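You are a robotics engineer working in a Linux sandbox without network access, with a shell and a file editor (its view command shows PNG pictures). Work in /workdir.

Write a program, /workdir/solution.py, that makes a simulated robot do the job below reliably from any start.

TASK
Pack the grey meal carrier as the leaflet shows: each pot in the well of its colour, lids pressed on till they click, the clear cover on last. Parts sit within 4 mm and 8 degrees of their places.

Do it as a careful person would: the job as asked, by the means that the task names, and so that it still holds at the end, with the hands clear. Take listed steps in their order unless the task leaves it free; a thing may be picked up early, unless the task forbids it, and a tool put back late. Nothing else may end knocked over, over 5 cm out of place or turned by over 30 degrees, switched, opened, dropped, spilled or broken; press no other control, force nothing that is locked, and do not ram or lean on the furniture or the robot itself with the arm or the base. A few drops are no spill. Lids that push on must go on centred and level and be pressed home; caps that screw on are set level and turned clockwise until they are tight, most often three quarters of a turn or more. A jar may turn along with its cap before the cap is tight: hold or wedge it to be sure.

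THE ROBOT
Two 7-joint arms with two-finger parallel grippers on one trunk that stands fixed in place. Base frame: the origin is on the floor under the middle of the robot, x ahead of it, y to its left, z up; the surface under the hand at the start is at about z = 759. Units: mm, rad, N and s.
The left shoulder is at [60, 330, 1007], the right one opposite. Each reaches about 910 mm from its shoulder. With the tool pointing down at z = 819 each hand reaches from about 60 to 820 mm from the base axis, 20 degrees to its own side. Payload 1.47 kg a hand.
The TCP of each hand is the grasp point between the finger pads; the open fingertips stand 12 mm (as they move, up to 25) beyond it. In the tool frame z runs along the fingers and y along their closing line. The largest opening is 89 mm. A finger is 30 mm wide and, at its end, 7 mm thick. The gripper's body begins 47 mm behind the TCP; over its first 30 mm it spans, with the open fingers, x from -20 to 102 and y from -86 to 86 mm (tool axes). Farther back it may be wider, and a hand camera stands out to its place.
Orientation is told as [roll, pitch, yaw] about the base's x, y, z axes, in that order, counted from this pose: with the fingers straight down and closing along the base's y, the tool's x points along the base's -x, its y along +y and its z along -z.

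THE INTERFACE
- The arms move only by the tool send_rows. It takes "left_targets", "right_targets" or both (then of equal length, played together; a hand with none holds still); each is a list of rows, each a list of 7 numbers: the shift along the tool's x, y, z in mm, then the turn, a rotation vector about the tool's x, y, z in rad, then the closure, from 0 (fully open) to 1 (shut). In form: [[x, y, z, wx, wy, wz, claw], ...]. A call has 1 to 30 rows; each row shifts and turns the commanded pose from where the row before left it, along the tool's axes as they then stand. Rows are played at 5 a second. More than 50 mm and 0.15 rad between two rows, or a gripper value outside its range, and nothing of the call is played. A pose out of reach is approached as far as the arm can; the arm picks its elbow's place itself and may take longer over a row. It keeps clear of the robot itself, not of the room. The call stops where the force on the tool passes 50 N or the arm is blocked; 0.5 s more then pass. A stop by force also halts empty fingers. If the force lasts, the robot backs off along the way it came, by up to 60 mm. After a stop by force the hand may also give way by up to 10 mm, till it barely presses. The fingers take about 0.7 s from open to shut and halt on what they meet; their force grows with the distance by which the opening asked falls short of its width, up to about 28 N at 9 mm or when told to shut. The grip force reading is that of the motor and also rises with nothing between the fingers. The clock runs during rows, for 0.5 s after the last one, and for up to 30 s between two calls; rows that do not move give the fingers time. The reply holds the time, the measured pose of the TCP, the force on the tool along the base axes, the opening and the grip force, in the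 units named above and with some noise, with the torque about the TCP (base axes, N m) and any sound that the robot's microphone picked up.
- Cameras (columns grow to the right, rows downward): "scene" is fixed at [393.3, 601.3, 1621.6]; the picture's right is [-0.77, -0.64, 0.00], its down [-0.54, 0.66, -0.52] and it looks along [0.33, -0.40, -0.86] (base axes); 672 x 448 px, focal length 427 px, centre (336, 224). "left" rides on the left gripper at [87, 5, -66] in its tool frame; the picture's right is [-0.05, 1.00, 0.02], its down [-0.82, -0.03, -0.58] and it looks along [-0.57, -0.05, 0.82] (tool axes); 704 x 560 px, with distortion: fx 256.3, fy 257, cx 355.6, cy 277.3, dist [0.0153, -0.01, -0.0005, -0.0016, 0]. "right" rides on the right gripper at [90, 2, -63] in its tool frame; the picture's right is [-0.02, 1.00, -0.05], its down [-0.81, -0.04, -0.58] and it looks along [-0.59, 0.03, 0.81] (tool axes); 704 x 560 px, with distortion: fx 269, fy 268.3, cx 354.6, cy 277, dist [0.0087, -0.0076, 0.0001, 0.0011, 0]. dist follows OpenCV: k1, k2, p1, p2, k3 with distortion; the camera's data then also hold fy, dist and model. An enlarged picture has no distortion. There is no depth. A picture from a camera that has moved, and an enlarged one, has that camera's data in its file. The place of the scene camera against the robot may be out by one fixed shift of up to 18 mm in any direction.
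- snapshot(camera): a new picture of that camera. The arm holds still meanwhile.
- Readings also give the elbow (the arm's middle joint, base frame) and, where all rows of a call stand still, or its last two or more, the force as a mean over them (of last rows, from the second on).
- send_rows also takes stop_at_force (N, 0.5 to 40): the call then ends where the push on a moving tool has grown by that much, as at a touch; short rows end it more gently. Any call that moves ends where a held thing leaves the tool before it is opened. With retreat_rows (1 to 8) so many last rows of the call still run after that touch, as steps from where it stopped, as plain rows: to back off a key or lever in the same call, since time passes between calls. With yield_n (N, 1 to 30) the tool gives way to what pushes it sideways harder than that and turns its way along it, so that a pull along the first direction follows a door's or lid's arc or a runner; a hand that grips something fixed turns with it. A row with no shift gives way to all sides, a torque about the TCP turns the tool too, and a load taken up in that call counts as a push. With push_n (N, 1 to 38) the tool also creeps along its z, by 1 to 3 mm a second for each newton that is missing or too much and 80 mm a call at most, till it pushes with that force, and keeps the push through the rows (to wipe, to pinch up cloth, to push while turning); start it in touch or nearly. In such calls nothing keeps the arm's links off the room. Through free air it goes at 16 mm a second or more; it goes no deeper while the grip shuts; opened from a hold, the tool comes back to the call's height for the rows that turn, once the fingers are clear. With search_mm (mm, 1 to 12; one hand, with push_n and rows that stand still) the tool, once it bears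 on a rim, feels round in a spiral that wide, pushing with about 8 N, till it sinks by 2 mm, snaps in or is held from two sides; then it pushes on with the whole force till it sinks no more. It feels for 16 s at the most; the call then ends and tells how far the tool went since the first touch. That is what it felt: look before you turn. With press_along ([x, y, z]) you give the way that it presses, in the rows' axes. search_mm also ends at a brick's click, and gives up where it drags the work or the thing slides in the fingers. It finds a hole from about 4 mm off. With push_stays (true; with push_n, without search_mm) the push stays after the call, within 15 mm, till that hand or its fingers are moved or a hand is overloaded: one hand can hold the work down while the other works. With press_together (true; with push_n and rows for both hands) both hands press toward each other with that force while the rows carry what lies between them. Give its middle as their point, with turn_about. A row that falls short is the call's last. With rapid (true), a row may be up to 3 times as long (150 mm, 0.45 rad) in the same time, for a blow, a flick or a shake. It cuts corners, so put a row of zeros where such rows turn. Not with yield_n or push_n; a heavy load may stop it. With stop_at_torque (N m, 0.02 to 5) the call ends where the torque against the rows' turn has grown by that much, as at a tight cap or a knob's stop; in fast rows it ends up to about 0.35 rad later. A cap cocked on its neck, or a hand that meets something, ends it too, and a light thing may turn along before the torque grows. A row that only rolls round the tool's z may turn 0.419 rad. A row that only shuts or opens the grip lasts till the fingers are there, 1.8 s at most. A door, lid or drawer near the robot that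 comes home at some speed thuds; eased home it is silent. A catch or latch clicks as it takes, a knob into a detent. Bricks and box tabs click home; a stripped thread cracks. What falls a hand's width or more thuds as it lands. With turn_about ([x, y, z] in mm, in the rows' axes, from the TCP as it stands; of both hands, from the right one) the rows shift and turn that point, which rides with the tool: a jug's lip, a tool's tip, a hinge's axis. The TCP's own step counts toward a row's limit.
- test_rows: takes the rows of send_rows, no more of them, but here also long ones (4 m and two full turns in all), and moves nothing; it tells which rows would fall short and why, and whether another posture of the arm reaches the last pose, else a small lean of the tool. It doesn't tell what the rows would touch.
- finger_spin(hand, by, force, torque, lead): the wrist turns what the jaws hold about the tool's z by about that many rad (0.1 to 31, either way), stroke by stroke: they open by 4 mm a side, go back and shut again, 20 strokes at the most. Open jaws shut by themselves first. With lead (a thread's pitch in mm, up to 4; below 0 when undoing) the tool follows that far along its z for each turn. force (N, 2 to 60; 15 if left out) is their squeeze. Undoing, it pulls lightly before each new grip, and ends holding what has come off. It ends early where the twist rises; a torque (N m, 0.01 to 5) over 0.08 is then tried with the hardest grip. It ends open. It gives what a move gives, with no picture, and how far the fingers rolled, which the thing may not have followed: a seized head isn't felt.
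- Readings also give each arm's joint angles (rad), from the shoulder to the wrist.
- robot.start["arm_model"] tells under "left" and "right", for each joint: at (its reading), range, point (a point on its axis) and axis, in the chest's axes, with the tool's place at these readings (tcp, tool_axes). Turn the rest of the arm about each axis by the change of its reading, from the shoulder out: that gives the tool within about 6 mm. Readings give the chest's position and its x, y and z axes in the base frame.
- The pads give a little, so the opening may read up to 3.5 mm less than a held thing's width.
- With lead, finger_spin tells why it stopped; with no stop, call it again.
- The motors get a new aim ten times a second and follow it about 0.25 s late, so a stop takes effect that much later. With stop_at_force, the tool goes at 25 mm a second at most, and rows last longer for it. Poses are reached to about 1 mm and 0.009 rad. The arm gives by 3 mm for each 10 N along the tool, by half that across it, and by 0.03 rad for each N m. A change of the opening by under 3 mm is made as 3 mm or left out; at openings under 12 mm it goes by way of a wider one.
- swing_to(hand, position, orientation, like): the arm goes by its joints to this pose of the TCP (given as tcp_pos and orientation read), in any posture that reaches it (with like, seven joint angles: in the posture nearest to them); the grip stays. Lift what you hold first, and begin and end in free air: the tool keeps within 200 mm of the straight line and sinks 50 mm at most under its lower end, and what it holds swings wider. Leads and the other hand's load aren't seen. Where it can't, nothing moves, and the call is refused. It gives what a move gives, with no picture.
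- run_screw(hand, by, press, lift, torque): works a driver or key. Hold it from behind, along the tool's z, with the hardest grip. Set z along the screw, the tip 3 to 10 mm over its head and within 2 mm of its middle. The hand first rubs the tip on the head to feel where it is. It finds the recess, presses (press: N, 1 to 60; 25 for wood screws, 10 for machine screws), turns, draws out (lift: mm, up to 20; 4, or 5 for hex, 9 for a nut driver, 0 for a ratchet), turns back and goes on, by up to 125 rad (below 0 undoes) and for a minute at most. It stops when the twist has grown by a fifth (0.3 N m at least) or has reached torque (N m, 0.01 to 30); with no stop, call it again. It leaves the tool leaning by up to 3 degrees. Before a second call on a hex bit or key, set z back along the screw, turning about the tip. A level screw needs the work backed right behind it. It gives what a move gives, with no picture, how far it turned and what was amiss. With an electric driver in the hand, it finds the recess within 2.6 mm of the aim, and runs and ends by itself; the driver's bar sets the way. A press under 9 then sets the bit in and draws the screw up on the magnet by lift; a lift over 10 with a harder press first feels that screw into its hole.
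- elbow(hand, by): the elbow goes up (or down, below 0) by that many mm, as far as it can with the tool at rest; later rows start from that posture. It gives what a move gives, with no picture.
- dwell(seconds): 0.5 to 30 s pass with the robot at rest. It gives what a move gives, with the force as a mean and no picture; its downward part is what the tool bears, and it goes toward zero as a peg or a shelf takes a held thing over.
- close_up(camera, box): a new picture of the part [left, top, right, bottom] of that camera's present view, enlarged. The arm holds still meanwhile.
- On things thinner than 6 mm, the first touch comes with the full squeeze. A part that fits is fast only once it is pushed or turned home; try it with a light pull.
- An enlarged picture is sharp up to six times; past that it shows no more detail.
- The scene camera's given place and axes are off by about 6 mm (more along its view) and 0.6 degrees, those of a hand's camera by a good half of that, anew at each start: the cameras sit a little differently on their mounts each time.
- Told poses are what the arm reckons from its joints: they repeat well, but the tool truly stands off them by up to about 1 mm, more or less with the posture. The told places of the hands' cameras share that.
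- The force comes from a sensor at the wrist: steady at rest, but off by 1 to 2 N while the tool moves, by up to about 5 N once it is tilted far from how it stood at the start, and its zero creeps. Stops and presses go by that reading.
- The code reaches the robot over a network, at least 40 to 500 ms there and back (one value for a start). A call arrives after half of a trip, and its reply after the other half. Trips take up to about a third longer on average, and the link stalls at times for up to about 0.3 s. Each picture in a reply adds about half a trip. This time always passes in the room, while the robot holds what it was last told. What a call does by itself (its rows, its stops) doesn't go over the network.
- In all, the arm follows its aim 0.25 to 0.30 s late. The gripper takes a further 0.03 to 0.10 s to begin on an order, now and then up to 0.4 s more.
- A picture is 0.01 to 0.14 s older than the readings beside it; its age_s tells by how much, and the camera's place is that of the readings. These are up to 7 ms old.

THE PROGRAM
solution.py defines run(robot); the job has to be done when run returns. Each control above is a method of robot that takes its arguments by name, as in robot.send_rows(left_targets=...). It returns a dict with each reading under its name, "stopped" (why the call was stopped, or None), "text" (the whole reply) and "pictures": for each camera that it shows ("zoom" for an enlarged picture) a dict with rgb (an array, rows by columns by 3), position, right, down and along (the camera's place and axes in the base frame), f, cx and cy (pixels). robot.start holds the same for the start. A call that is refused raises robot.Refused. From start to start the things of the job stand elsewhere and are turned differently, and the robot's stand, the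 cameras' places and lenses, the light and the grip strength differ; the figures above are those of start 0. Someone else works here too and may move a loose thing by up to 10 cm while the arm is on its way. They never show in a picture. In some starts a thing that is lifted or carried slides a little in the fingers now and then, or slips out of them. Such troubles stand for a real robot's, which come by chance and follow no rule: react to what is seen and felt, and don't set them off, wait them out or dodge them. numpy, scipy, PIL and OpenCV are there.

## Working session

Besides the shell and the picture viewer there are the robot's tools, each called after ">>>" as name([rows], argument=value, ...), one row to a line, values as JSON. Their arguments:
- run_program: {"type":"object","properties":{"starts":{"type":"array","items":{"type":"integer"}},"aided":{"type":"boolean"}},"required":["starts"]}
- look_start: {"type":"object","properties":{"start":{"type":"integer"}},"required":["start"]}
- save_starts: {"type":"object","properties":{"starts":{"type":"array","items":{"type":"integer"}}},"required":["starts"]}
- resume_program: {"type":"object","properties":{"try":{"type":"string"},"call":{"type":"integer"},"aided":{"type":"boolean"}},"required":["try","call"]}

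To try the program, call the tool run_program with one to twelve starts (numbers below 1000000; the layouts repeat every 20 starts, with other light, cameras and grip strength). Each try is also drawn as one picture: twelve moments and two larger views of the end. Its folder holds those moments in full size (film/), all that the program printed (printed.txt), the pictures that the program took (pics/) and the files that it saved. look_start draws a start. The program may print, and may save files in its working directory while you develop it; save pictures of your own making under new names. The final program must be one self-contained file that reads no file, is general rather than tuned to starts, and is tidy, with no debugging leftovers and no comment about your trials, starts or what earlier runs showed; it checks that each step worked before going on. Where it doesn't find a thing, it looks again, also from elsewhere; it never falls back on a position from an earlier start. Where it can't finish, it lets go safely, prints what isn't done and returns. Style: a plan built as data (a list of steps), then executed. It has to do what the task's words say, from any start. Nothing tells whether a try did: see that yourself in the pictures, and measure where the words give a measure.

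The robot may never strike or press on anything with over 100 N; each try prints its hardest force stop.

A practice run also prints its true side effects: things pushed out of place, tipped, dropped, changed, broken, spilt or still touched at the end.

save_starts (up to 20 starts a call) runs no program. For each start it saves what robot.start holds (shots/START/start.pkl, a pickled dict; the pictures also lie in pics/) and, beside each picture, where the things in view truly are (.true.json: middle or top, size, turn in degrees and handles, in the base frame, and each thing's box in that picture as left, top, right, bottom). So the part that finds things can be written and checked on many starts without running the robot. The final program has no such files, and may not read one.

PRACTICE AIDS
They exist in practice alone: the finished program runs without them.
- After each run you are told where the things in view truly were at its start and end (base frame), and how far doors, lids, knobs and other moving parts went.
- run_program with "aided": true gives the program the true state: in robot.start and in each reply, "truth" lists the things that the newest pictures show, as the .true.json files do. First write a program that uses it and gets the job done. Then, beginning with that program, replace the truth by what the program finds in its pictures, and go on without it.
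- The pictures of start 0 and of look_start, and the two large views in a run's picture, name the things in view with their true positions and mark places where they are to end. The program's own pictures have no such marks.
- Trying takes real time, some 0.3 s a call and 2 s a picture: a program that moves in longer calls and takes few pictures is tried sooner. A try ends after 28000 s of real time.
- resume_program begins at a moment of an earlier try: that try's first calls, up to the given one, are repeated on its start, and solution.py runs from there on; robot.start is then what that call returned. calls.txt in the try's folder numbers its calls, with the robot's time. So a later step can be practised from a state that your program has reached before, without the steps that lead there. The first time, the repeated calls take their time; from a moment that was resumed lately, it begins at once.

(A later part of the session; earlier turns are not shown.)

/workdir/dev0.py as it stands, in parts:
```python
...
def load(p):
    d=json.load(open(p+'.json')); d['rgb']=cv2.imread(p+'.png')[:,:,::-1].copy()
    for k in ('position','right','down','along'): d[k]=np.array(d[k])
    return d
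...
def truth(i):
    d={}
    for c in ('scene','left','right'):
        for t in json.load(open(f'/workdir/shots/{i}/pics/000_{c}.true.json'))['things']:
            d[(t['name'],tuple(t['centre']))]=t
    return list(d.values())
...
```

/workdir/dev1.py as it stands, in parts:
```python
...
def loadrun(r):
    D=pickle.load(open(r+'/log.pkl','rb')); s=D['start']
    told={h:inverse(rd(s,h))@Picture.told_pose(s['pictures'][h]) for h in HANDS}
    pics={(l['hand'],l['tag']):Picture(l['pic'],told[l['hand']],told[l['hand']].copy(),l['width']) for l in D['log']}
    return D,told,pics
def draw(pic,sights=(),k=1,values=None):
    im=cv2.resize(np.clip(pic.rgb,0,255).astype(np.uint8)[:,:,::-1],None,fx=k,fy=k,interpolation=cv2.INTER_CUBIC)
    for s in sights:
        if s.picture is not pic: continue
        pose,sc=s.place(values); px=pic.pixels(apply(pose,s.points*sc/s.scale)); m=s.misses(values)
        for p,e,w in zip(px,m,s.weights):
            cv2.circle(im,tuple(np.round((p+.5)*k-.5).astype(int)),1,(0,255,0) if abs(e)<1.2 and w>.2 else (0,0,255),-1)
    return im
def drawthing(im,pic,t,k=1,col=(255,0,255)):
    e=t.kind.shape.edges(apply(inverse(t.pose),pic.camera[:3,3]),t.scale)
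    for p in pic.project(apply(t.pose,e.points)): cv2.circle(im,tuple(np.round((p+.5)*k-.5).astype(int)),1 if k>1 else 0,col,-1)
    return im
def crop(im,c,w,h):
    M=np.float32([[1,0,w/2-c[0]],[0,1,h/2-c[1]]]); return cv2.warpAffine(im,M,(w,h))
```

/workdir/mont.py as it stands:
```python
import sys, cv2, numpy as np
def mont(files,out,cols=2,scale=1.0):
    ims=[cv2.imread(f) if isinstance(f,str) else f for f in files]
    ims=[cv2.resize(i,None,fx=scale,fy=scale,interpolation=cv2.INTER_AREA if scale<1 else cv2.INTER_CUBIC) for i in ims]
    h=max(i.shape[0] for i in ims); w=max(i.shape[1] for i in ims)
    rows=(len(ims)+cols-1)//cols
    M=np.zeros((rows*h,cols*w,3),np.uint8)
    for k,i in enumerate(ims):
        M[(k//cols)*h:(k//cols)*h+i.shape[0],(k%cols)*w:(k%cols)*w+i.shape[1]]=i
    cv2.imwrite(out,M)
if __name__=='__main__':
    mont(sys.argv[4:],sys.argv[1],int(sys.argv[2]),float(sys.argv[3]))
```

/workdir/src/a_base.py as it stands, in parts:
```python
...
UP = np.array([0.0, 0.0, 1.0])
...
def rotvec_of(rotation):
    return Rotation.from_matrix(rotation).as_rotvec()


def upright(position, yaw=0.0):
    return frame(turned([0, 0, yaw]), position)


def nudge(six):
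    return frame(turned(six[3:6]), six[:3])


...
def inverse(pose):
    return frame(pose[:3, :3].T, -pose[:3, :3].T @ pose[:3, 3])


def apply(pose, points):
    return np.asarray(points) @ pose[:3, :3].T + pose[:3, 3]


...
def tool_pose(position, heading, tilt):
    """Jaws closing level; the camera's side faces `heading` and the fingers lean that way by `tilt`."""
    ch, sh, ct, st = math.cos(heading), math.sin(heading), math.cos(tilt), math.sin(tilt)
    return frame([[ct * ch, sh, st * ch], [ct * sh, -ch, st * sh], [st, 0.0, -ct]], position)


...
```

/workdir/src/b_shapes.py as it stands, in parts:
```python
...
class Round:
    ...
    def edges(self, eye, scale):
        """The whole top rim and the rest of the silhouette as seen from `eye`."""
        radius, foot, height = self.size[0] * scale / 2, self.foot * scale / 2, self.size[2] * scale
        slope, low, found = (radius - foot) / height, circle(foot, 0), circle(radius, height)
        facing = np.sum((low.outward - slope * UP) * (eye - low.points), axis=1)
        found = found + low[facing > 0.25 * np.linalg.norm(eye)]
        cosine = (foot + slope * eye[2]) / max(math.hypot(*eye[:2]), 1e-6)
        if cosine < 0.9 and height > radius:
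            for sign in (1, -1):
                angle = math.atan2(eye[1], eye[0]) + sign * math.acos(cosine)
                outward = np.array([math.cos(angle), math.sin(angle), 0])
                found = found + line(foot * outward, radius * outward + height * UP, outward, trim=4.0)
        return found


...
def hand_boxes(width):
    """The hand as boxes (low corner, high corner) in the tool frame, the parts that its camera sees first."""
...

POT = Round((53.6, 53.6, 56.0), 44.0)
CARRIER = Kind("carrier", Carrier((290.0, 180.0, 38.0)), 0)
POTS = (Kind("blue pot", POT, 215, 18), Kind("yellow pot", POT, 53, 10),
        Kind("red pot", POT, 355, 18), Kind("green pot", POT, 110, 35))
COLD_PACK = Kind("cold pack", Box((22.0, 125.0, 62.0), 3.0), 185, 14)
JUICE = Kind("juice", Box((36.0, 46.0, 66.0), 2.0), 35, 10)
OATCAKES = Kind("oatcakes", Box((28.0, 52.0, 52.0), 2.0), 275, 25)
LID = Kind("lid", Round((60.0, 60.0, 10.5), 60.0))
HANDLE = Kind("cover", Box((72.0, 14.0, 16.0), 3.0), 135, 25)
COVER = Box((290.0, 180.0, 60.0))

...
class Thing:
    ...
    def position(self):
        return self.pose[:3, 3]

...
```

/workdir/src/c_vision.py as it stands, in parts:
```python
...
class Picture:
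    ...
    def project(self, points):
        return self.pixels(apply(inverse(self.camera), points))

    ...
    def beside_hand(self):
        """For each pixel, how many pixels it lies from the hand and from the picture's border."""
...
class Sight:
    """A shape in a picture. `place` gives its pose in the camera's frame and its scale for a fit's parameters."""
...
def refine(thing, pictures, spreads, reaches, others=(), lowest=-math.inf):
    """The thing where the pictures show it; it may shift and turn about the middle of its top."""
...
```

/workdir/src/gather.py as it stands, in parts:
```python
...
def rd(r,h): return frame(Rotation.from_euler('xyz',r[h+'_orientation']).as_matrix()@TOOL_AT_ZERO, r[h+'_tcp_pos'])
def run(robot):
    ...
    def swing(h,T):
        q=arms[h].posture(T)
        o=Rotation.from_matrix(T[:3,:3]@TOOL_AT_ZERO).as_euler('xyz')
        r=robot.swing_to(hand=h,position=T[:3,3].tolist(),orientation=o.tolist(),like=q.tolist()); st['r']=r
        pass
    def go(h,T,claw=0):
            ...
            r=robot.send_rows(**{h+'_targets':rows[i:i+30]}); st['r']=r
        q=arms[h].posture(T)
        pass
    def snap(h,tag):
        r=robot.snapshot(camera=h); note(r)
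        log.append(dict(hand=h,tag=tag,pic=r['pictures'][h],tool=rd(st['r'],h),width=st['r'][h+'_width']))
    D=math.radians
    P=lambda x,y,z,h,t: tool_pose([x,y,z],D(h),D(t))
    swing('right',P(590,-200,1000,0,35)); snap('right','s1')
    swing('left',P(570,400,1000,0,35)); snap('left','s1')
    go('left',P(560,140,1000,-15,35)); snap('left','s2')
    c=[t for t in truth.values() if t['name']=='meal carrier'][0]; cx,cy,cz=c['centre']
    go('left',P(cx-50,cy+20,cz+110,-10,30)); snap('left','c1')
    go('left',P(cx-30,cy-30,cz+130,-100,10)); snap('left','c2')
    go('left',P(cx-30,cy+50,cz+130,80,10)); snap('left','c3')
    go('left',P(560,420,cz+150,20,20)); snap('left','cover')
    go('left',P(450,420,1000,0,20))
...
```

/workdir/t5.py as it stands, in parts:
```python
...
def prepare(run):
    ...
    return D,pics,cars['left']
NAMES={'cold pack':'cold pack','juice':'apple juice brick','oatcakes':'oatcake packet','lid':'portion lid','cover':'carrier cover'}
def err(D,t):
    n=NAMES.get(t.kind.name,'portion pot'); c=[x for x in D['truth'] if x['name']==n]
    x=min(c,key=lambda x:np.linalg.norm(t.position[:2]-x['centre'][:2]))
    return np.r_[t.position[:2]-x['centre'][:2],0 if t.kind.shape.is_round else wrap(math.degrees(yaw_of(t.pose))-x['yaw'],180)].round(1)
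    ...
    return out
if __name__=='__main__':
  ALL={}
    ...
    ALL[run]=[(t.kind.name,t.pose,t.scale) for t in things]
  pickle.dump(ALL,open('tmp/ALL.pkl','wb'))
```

View /workdir/tmp/a.png

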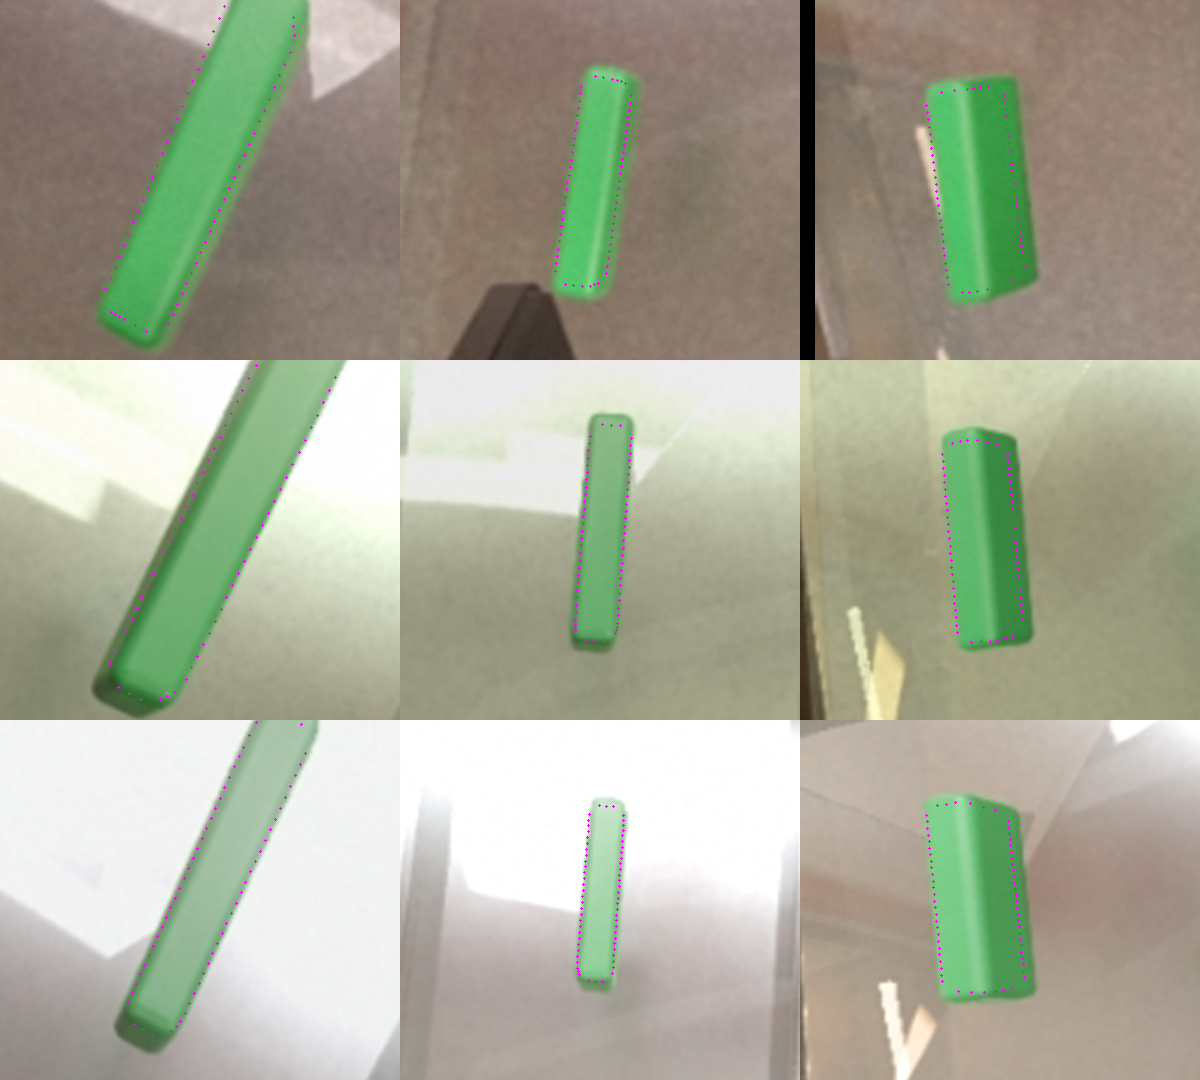

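```bash
cd /workdir && export OMP_NUM_THREADS=1 && cat > t7.py <<'E'
from t5 import *
ALL=pickle.load(open('tmp/ALL.pkl','rb'))
K={k.name:k for k in (CARRIER,*POTS,COLD_PACK,JUICE,OATCAKES,LID,HANDLE)}
import os
data=[]
for run in RUNS[:9]:
    D,pics,car=prepare(run)
    for p in pics.values(): del p.hue,p.saturation,p.value; p.rgb=p.rgb.astype(np.uint8)
    pickle.dump((D['truth'],{k:(p.mount,p.tool) for k,p in pics.items()},car.pose,car.scale),open('tmp/prep_%s.pkl'%run.split('_')[-1],'wb'))
E
python t7.py; cat > t8.py <<'E'
from t5 import *
ALL=pickle.load(open('tmp/ALL.pkl','rb'))
K={k.name:k for k in (CARRIER,*POTS,COLD_PACK,JUICE,OATCAKES,LID,HANDLE)}
def prep(run):
    D,told,pics=loadrun(run); tr,m,cp,cs=pickle.load(open('tmp/prep_%s.pkl'%run.split('_')[-1],'rb'))
    for k,p in pics.items(): p.mount=m[k][0]; p.free=p.beside_hand()
    return D,pics,[Thing(K[n],p,s) for n,p,s in ALL[run]]
if __name__=='__main__':
 R={}
 for run in RUNS[:9]:
    D,pics,T=prep(run); P=list(pics.values())
    for t in T:
        if t.kind not in (HANDLE,COLD_PACK,JUICE,OATCAKES): continue
        for ro in (1.0,2.0,3.5):
            sz=t.kind.shape.size; pose=t.pose
            if t.kind is HANDLE:
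                sz=(80,15,20); c=[x for x in D['truth'] if x['name']=='carrier cover'][0]
                pose=upright([*c['centre'][:2],T[0].position[2]+56*t.scale],math.radians(c['yaw']))
            k=replace(t.kind,shape=Box(sz,ro)); sz=np.array(sz)
            oth=[o for o in T if o is not t]
            S=[Sight(p,k,lambda v,V=inverse(p.camera):(V@pose@nudge([*v[:3],0,0,v[3]]),t.scale*(1+v[4:7]/sz)),oth) for p in P if apply(inverse(p.camera),t.position)[2]>50]
            r=fit(S,[3,3,3,.1,3,3,3],(5,3,2,2)); v=r.values
            t2=t.at(pose@nudge([*v[:3],0,0,v[3]]))
            R.setdefault((t.kind.name,ro),[]).append([*(sz+v[4:7]),(t2.position[2]-T[0].position[2])/t.scale,r.agreeing,*np.abs(err(D,t2))])
 for k,v in R.items(): print(k,np.median(v,0).round(2),np.std(v,0).round(1))
E
python t8.py
```

```text
('cold pack', 1.0) [ 21.13 123.98  61.15   0.24   0.96   0.2    0.2    0.3 ] [0.3 0.2 0.5 0.8 0.  0.2 0.2 0.2]
('cold pack', 2.0) [ 21.39 124.47  62.08  -0.17   0.97   0.2    0.2    0.3 ] [0.3 0.2 0.5 0.7 0.  0.2 0.2 0.2]
('cold pack', 3.5) [ 21.88 125.14  63.47  -0.76   0.98   0.2    0.2    0.3 ] [0.3 0.2 0.5 0.7 0.  0.2 0.2 0.2]
('cover', 1.0) [78.48 14.67 17.69 57.13  0.97  0.3   0.3   0.3 ] [0.3 0.7 0.8 0.5 0.  0.3 0.3 0.1]
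('cover', 2.0) [78.85 15.01 18.42 56.72  0.99  0.3   0.3   0.3 ] [0.3 0.6 0.7 0.5 0.  0.3 0.3 0.2]
('cover', 3.5) [79.37 15.51 19.91 56.17  0.99  0.3   0.3   0.4 ] [0.3 0.4 0.6 0.5 0.  0.3 0.3 0.2]
('oatcakes', 1.0) [26.64 50.8  51.35  0.18  0.89  0.3   0.4   0.4 ] [0.2 0.2 1.6 1.8 0.  0.3 0.3 0.7]
('oatcakes', 2.0) [27.15 51.15 52.02 -0.09  0.88  0.4   0.3   0.5 ] [0.2 0.3 0.9 1.3 0.  0.3 0.3 0.7]
('oatcakes', 3.5) [27.9  51.88 52.71 -0.3   0.87  0.4   0.4   0.5 ] [0.2 0.3 0.4 1.  0.  0.3 0.4 0.6]
('juice', 1.0) [34.97 44.73 65.27  0.47  0.92  0.3   0.3   0.5 ] [0.4 0.3 0.6 0.7 0.  0.3 0.4 0.2]
('juice', 2.0) [35.41 45.38 65.4   0.2   0.94  0.3   0.4   0.5 ] [0.4 0.2 0.6 0.8 0.  0.2 0.4 0.2]
('juice', 3.5) [36.06 46.01 66.28  0.01  0.94  0.3   0.4   0.5 ] [0.3 0.3 0.5 0.8 0.  0.2 0.4 0.3]
```

```bash
cd /workdir && export OMP_NUM_THREADS=1 && sed -i 's/Box((22.0, 125.0, 62.0), 3.0)/Box((22.0, 125.0, 62.0), 3.5)/; s/Box((36.0, 46.0, 66.0), 2.0)/Box((36.0, 46.0, 66.0), 3.5)/; s/Box((28.0, 52.0, 52.0), 2.0)/Box((28.0, 52.0, 52.0), 3.5)/; s/Box((72.0, 14.0, 16.0), 3.0)/Box((80.0, 16.0, 20.0), 4.0)/; s/COVER = Box((290.0, 180.0, 60.0))/COVER = Box((290.0, 180.0, 56.0))/' src/b_shapes.py && cat > t9.py <<'E'
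from t8 import *
R={}; ims=[]
for run in RUNS[:6]:
    D,pics,T=prep(run); P=list(pics.values())
    for t in T:
        oth=[o for o in T if o is not t]
        if t.kind in POTS:
          for top,foot in ((53.6,42),(53.6,44),(53.6,46),(53.6,48),(53.6,50),(52,46),(52,48),(52,50)):
            k=replace(t.kind,shape=Round((top,top,56),foot))
            t2,r=refine(replace(t,kind=k),[p for p in P if apply(inverse(p.camera),t.position)[2]>50],[2,2,2,0,0,0],(4,3,2),oth)
            R.setdefault((top,foot),[]).append([t2.position[2]-T[0].position[2],r.agreeing,*np.abs(err(D,replace(t2,kind=t.kind)))[:2]])
        if t.kind is LID:
          for top,h in ((60,10.5),(59,10.5),(58,10.5),(60,9),(60,12)):
            k=replace(t.kind,shape=Round((top,top,h),top))
            t2,r=refine(replace(t,kind=k),[p for p in P if apply(inverse(p.camera),t.position)[2]>50],[2,2,2,0,0,0],(4,3,2),oth)
            R.setdefault((top,h),[]).append([t2.position[2]-T[0].position[2],r.agreeing,*np.abs(err(D,replace(t2,kind=t.kind)))[:2]])
    if len(ims)<9:
      p=pics['right','lids']
      near=sorted([t for t in T if t.kind in POTS or t.kind is LID],key=lambda t:np.linalg.norm(p.project(t.position)-p.centre))
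      im=draw(p,k=3)
      for t in near: drawthing(im,p,t,3)
      for t in [x for x in near if x.kind in POTS][:2]+[x for x in near if x.kind is LID][:1]: ims.append(crop(im,p.project(t.position+t.size*UP/2)*3,400,360))
for k,v in R.items(): print(k,np.median(v,0).round(2),np.std(v,0).round(1))
mont(ims,'tmp/a.png',3,1)
E
python t9.py
```

```text
(53.6, 42) [-0.11  0.71  0.6   0.55] [0.9 0.  0.6 0.4]
(53.6, 44) [0.05 0.79 0.65 0.45] [1.  0.1 0.5 0.3]
(53.6, 46) [-0.04  0.83  0.6   0.4 ] [1.1 0.1 0.4 0.2]
(53.6, 48) [-0.22  0.79  0.5   0.3 ] [1.1 0.1 0.3 0.2]
(53.6, 50) [-0.37  0.73  0.5   0.3 ] [1.1 0.1 0.3 0.2]
(52, 46) [0.66 0.73 0.6  0.45] [1.2 0.1 0.5 0.4]
(52, 48) [0.37 0.71 0.55 0.4 ] [1.3 0.1 0.4 0.4]
(52, 50) [0.13 0.69 0.6  0.4 ] [1.1 0.1 0.4 0.3]
(60, 10.5) [-0.39  0.9   0.4   0.2 ] [0.3 0.  0.4 0.2]
(59, 10.5) [-0.    0.89  0.45  0.35] [0.3 0.1 0.5 0.3]
(58, 10.5) [0.24 0.72 0.75 1.  ] [0.4 0.1 0.6 0.4]
(60, 9) [0.79 0.91 0.4  0.2 ] [0.3 0.  0.4 0.2]
(60, 12) [-1.89  0.85  0.4   0.25] [0.4 0.  0.4 0.2]
```

View /workdir/tmp/a.png

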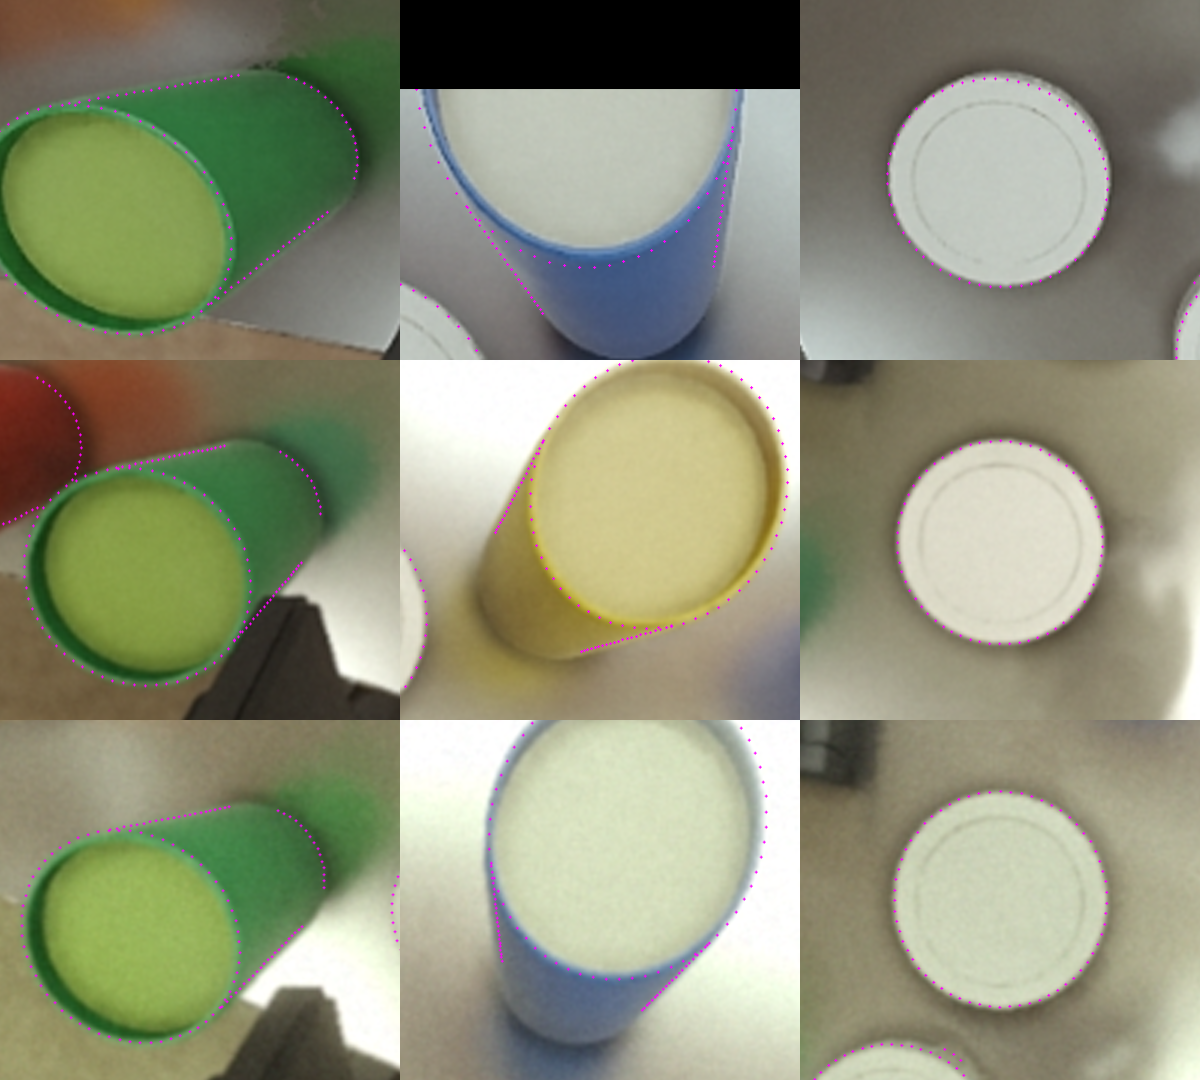

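```bash
cd /workdir && sed -i 's/POT = Round((53.6, 53.6, 56.0), 44.0)/POT = Round((53.6, 53.6, 56.0), 46.5)/; s/facing > 0.25 \* np/facing > 0.15 * np/; s/Round((60.0, 60.0, 10.5), 60.0)/Round((60.0, 60.0, 10.0), 60.0)/' src/b_shapes.py && python - <<'E'
import re
s=open('src/gather.py').read()
head=s[:s.index("    swing('right',P(590")]
body='''    swing('left',P(520,120,950,0,0)); swing('right',P(520,-150,1080,90,60))
    snap('right','a')
    go('left',P(520,120,950,90,0)); snap('right','b')
    go('left',P(520,120,950,-90,0)); snap('right','c')
    go('right',P(450,-300,1000,0,20))
    go('left',P(560,120,950,0,0))
    A=rd(st['r'],'left')
    for c in (0.1,0.2,0.3,0.4,0.5,0.6,0.7,0.8,0.9,1.0,0.5,0.0):
        r=robot.send_rows(left_targets=[[0,0,0,0,0,0,c]]); print(c,r['left_width'],r['left_grip_force'],r['left_tcp_pos'],r['left_orientation'],r['clock'])
    print(r['text'])
    C=rd(r,'left')
    rng=np.random.default_rng(0)
    for i in range(16):
        d=np.r_[rng.normal(size=3)*(12 if i<6 else 0.4 if i<12 else 2),rng.normal(size=3)*(0.04 if i<6 else 0.003)]
        B=rd(r,'left'); C=C@nudge(d)
        r=robot.send_rows(left_targets=[[*d.tolist(),0]]+([[0]*7] if i%2 else [])); M=rd(r,'left')
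        e=inverse(C)@M; e2=inverse(B@nudge(d))@M
        print(d[:3].round(1),'cum',e[:3,3].round(1),np.degrees(rotvec_of(e[:3,:3])).round(2),'step',e2[:3,3].round(1),np.degrees(rotvec_of(e2[:3,:3])).round(2))
    print([np.round(a.limits.T,2).tolist() for a in arms.values()])
    pickle.dump(dict(log=log,truth=list(truth.values()),start=s),open('log.pkl','wb'))
'''
open('solution.py','w').write(open('src/a_base.py').read()+head+body)
E
```

```text
(no output)
```

>>> run_program(starts=[0])

```text
start 0: the program ran to its end; ended at 52 s after 37 calls; force stops 0; side effects: none; picture: runs/007_start0/film.png
truly, at the start (base frame, mm): meal carrier middle [675.0, 195.0, 778.0], turned -95.0 degrees; portion pot middle [520.0, 53.0, 787.0], turned -73.0 degrees; portion pot middle [852.0, -131.0, 787.0], turned -115.0 degrees; portion pot middle [855.0, -14.0, 787.0], turned -73.0 degrees; portion pot middle [714.0, -42.0, 787.0], turned -102.0 degrees; cold pack middle [546.0, 278.0, 790.0], turned -5.0 degrees; apple juice brick middle [537.0, 156.0, 792.0], turned 19.0 degrees; oatcake packet middle [711.0, -140.0, 785.0], turned -134.0 degrees; carrier cover middle [654.0, 478.0, 796.0], turned -10.0 degrees; portion lid middle [551.0, -64.0, 764.0], turned -103.0 degrees; portion lid middle [519.0, -152.0, 764.0], turned -74.0 degrees; portion lid middle [662.0, 6.0, 764.0], turned -93.0 degrees; portion lid middle [621.0, -141.0, 764.0], turned -97.0 degrees
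truly, at the end (base frame, mm): meal carrier middle [675.0, 195.0, 778.0], turned -95.0 degrees; portion pot middle [520.0, 53.0, 787.0], turned -73.0 degrees; portion pot middle [852.0, -131.0, 787.0], turned -115.0 degrees; portion pot middle [855.0, -14.0, 787.0], turned -73.0 degrees; portion pot middle [714.0, -42.0, 787.0], turned -102.0 degrees; cold pack middle [546.0, 278.0, 790.0], turned -5.0 degrees; apple juice brick middle [537.0, 156.0, 792.0], turned 19.0 degrees; oatcake packet middle [711.0, -140.0, 785.0], turned -134.0 degrees; carrier cover middle [654.0, 478.0, 796.0], turned -10.0 degrees; portion lid middle [551.0, -64.0, 764.0], turned -103.0 degrees; portion lid middle [519.0, -152.0, 764.0], turned -74.0 degrees; portion lid middle [662.0, 6.0, 764.0], turned -93.0 degrees; portion lid middle [621.0, -141.0, 764.0], turned -97.0 degrees
2]
left_mean force: [-0.04, -0.18, -0.14]
left_wrist_torque: [0.02, -0.01, -0.01]
left_width: 88.4
left_grip_force: 0.1
left_joint angles: [0.417, 0.257, -0.021, 1.766, 0.009, 1.121, 0.393]
left_elbow: [174.9, 280.1, 1276.9]
right_tcp_pos: [450.0, -300.0, 999.6]
right_orientation: [-0.003, 0.347, 3.14]
right_ft_force: [-0.2, -0.1, 0.0]
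right_mean force: [-0.14, -0.07, -0.06]
right_wrist_torque: [0.02, -0.02, 0.0]
right_width: 88.7
right_grip_force: 0.0
right_joint angles: [-0.696, -0.709, 0.682, 2.531, 0.585, 0.904, -0.368]
right_elbow: [-41.1, -202.0, 1256.1]
left joints allow a turn about the tool's z of: [3.491, -2.793]
chest position: [-0.1, 0.2, 1006.9]
chest axes: [[1.0, 0.0, 0.0], [0.0, 1.0, 0.0], [0.0, 0.0, 1.0]]
[ 1.5 -1.6  7.7] cum [ 0.  -0.6  0.2] [-0.12  0.25 -0.03] step [ 0.  -0.6  0.2] [-0.12  0.25 -0.03]
[15.6 11.4 -8.4] cum [-0.1 -1.   0.5] [ 0.21  0.25 -0.03] step [-0.  -0.3  0.4] [ 0.33 -0.01 -0.02]
[-27.9  -2.6 -15. ] cum [-0.4 -0.7  0.5] [0.03 0.15 0.22] step [-0.3  0.2 -0.1] [-0.17 -0.11  0.24]
[ 4.9 12.5 -1.5] cum [-0.2 -0.4 -0. ] [ 0.01 -0.14  0.12] step [ 0.3  0.2 -0.6] [-0.03 -0.29 -0.09]
[10.8  1.1 -8.9] cum [-0.4 -0.2  0.6] [-0.04  0.08  0.26] step [-0.2  0.2  0.7] [-0.05  0.22  0.15]
[-12.1  -2.5  -1.9] cum [-0.2 -0.4 -0.5] [-0.2   0.02 -0.13] step [ 0.2 -0.1 -1.1] [-0.16 -0.06 -0.39]
[-0.3 -0.1  0.3] cum [ 0.1 -0.1 -0.5] [-0.   -0.18  0.1 ] step [ 0.3  0.2 -0. ] [ 0.2  -0.21  0.24]
[0.5 0.3 0.1] cum [-0.5 -1.   0.2] [ 0.01 -0.15 -0.05] step [-0.6 -0.8  0.7] [ 0.02  0.03 -0.16]
[0.7 0.5 0.1] cum [-0.4 -0.5 -0.5] [ 0.22 -0.15 -0.16] step [ 0.1  0.5 -0.7] [ 0.21  0.   -0.11]
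[-0.5  0.2  0.2] cum [ 0.  -0.7 -0.7] [ 0.09  0.05 -0.11] step [ 0.4 -0.2 -0.2] [-0.13  0.21  0.06]
[-0.2 -0.5  0.7] cum [-0.2  0.6 -0.1] [ 0.18 -0.01 -0.01] step [-0.3  1.2  0.6] [ 0.09 -0.06  0.1 ]
[0.6 0.5 0.3] cum [-0.2 -1.  -0.6] [-0.07 -0.01 -0.12] step [-0.  -1.5 -0.6] [-0.25 -0.01 -0.12]
[ 2.  -1.2  3.6] cum [-0.6 -0.4 -0.1] [ 0.16  0.1  -0.28] step [-0.4  0.6  0.6] [ 0.23  0.11 -0.16]
[0.1 4.  0.4] cum [ 0. -1. -0.] [ 0.27  0.17 -0.1 ] step [ 0.6 -0.6  0. ] [0.11 0.06 0.19]
[-2.6  1.3  1.2] cum [-0.5 -0.4 -0.1] [0.1  0.33 0.13] step [-0.6  0.6 -0.1] [-0.17  0.16  0.22]
[-0.6  3.1 -0.9] cum [-0.1 -0.7 -0.1] [ 0.23  0.28 -0.05] step [ 0.4 -0.3  0. ] [ 0.13 -0.04 -0.18]
[[[-2.99, -1.96, -2.99, 0.01, -2.99, -1.6, -2.99], [2.99, 2.0, 2.99, 3.1, 2.99, 3.05, 2.99]], [[-2.99, -1.96, -2.99, 0.01, -2.99, -1.6, -2.99], [2.99, 2.0, 2.99, 3.1, 2.99, 3.05, 2.99]]]
```

```bash
cd /workdir && head -24 runs/007_start0/printed.txt; ls runs/007_start0/pics; python mont.py tmp/a.png 3 0.75 runs/007_start0/pics/00[3-9]_right.png
```

```text
0.1 79.9 0.0 [560.3, 119.3, 949.9] [0.002, -0.002, 3.142] 24.2
0.2 70.7 0.1 [560.3, 119.3, 949.9] [0.002, -0.002, 3.142] 25.2
0.3 61.9 0.0 [560.3, 119.4, 949.9] [0.002, -0.002, 3.142] 26.2
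0.4 52.7 0.0 [560.3, 119.4, 949.9] [0.002, -0.002, 3.142] 27.3
0.5 43.9 0.1 [560.3, 119.3, 949.9] [0.002, -0.002, 3.142] 28.4
0.6 36.0 0.0 [560.3, 119.4, 949.9] [0.002, -0.002, 3.142] 29.4
0.7 26.8 0.0 [560.3, 119.3, 949.9] [0.002, -0.002, 3.142] 30.5
0.8 18.0 0.0 [560.3, 119.4, 949.9] [0.002, -0.002, 3.142] 31.5
0.9 7.9 0.2 [560.3, 119.4, 949.9] [0.002, -0.002, 3.142] 32.6
1.0 0.0 22.3 [560.3, 119.4, 949.9] [0.002, -0.002, 3.142] 33.6
0.5 44.8 0.0 [560.3, 119.4, 949.9] [0.002, -0.002, 3.142] 34.9
0.0 88.4 0.1 [560.3, 119.4, 949.9] [0.002, -0.002, 3.142] 36.1
clock: 36.1
left_tcp_pos: [560.3, 119.4, 949.9]
left_orientation: [0.002, -0.002, 3.142]
left_ft_force: [-0.1, -0.2, -0.2]
left_mean force: [-0.04, -0.18, -0.14]
left_wrist_torque: [0.02, -0.01, -0.01]
left_width: 88.4
left_grip_force: 0.1
left_joint angles: [0.417, 0.257, -0.021, 1.766, 0.009, 1.121, 0.393]
left_elbow: [174.9, 280.1, 1276.9]
right_tcp_pos: [450.0, -300.0, 999.6]
right_orientation: [-0.003, 0.347, 3.14]
000_left.json
000_left.png
000_right.json
000_right.png
000_scene.json
000_scene.png
004_right.json
004_right.png
006_right.json
006_right.png
009_right.json
009_right.png
```

View /workdir/tmp/a.png

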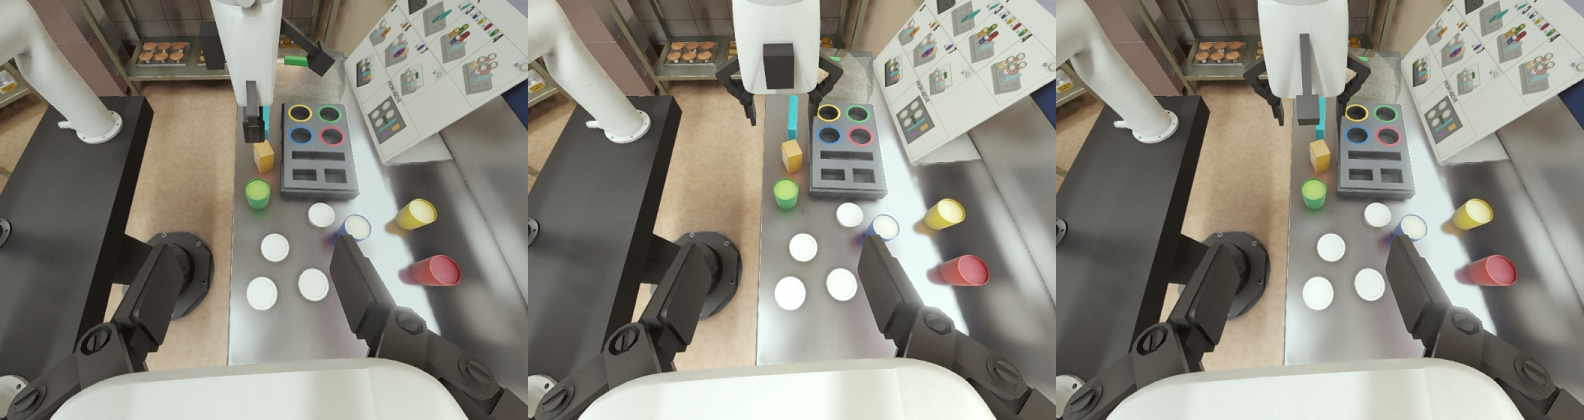

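```bash
cd /workdir && cat > t10.py <<'E'
from dev1 import *
D,told,pics=loadrun('runs/007_start0'); ims=[]
for tag,h in (('a',0),('b',90)):
    p=pics['right',tag]; T=tool_pose([520,120,950],math.radians(h),0); im=draw(p,k=4)
    for lo,hi in hand_boxes(88.7):
        c=(p.project(apply(T,lo+CORNERS*(hi-lo)))+.5)*4
        cv2.polylines(im,[cv2.convexHull(c.astype(np.int32))],True,(0,0,255),1)
    ims.append(im[0:800,950:1900])
mont(ims,'tmp/a.png',2,0.8)
E
python t10.py
```

```text
(no output)
```

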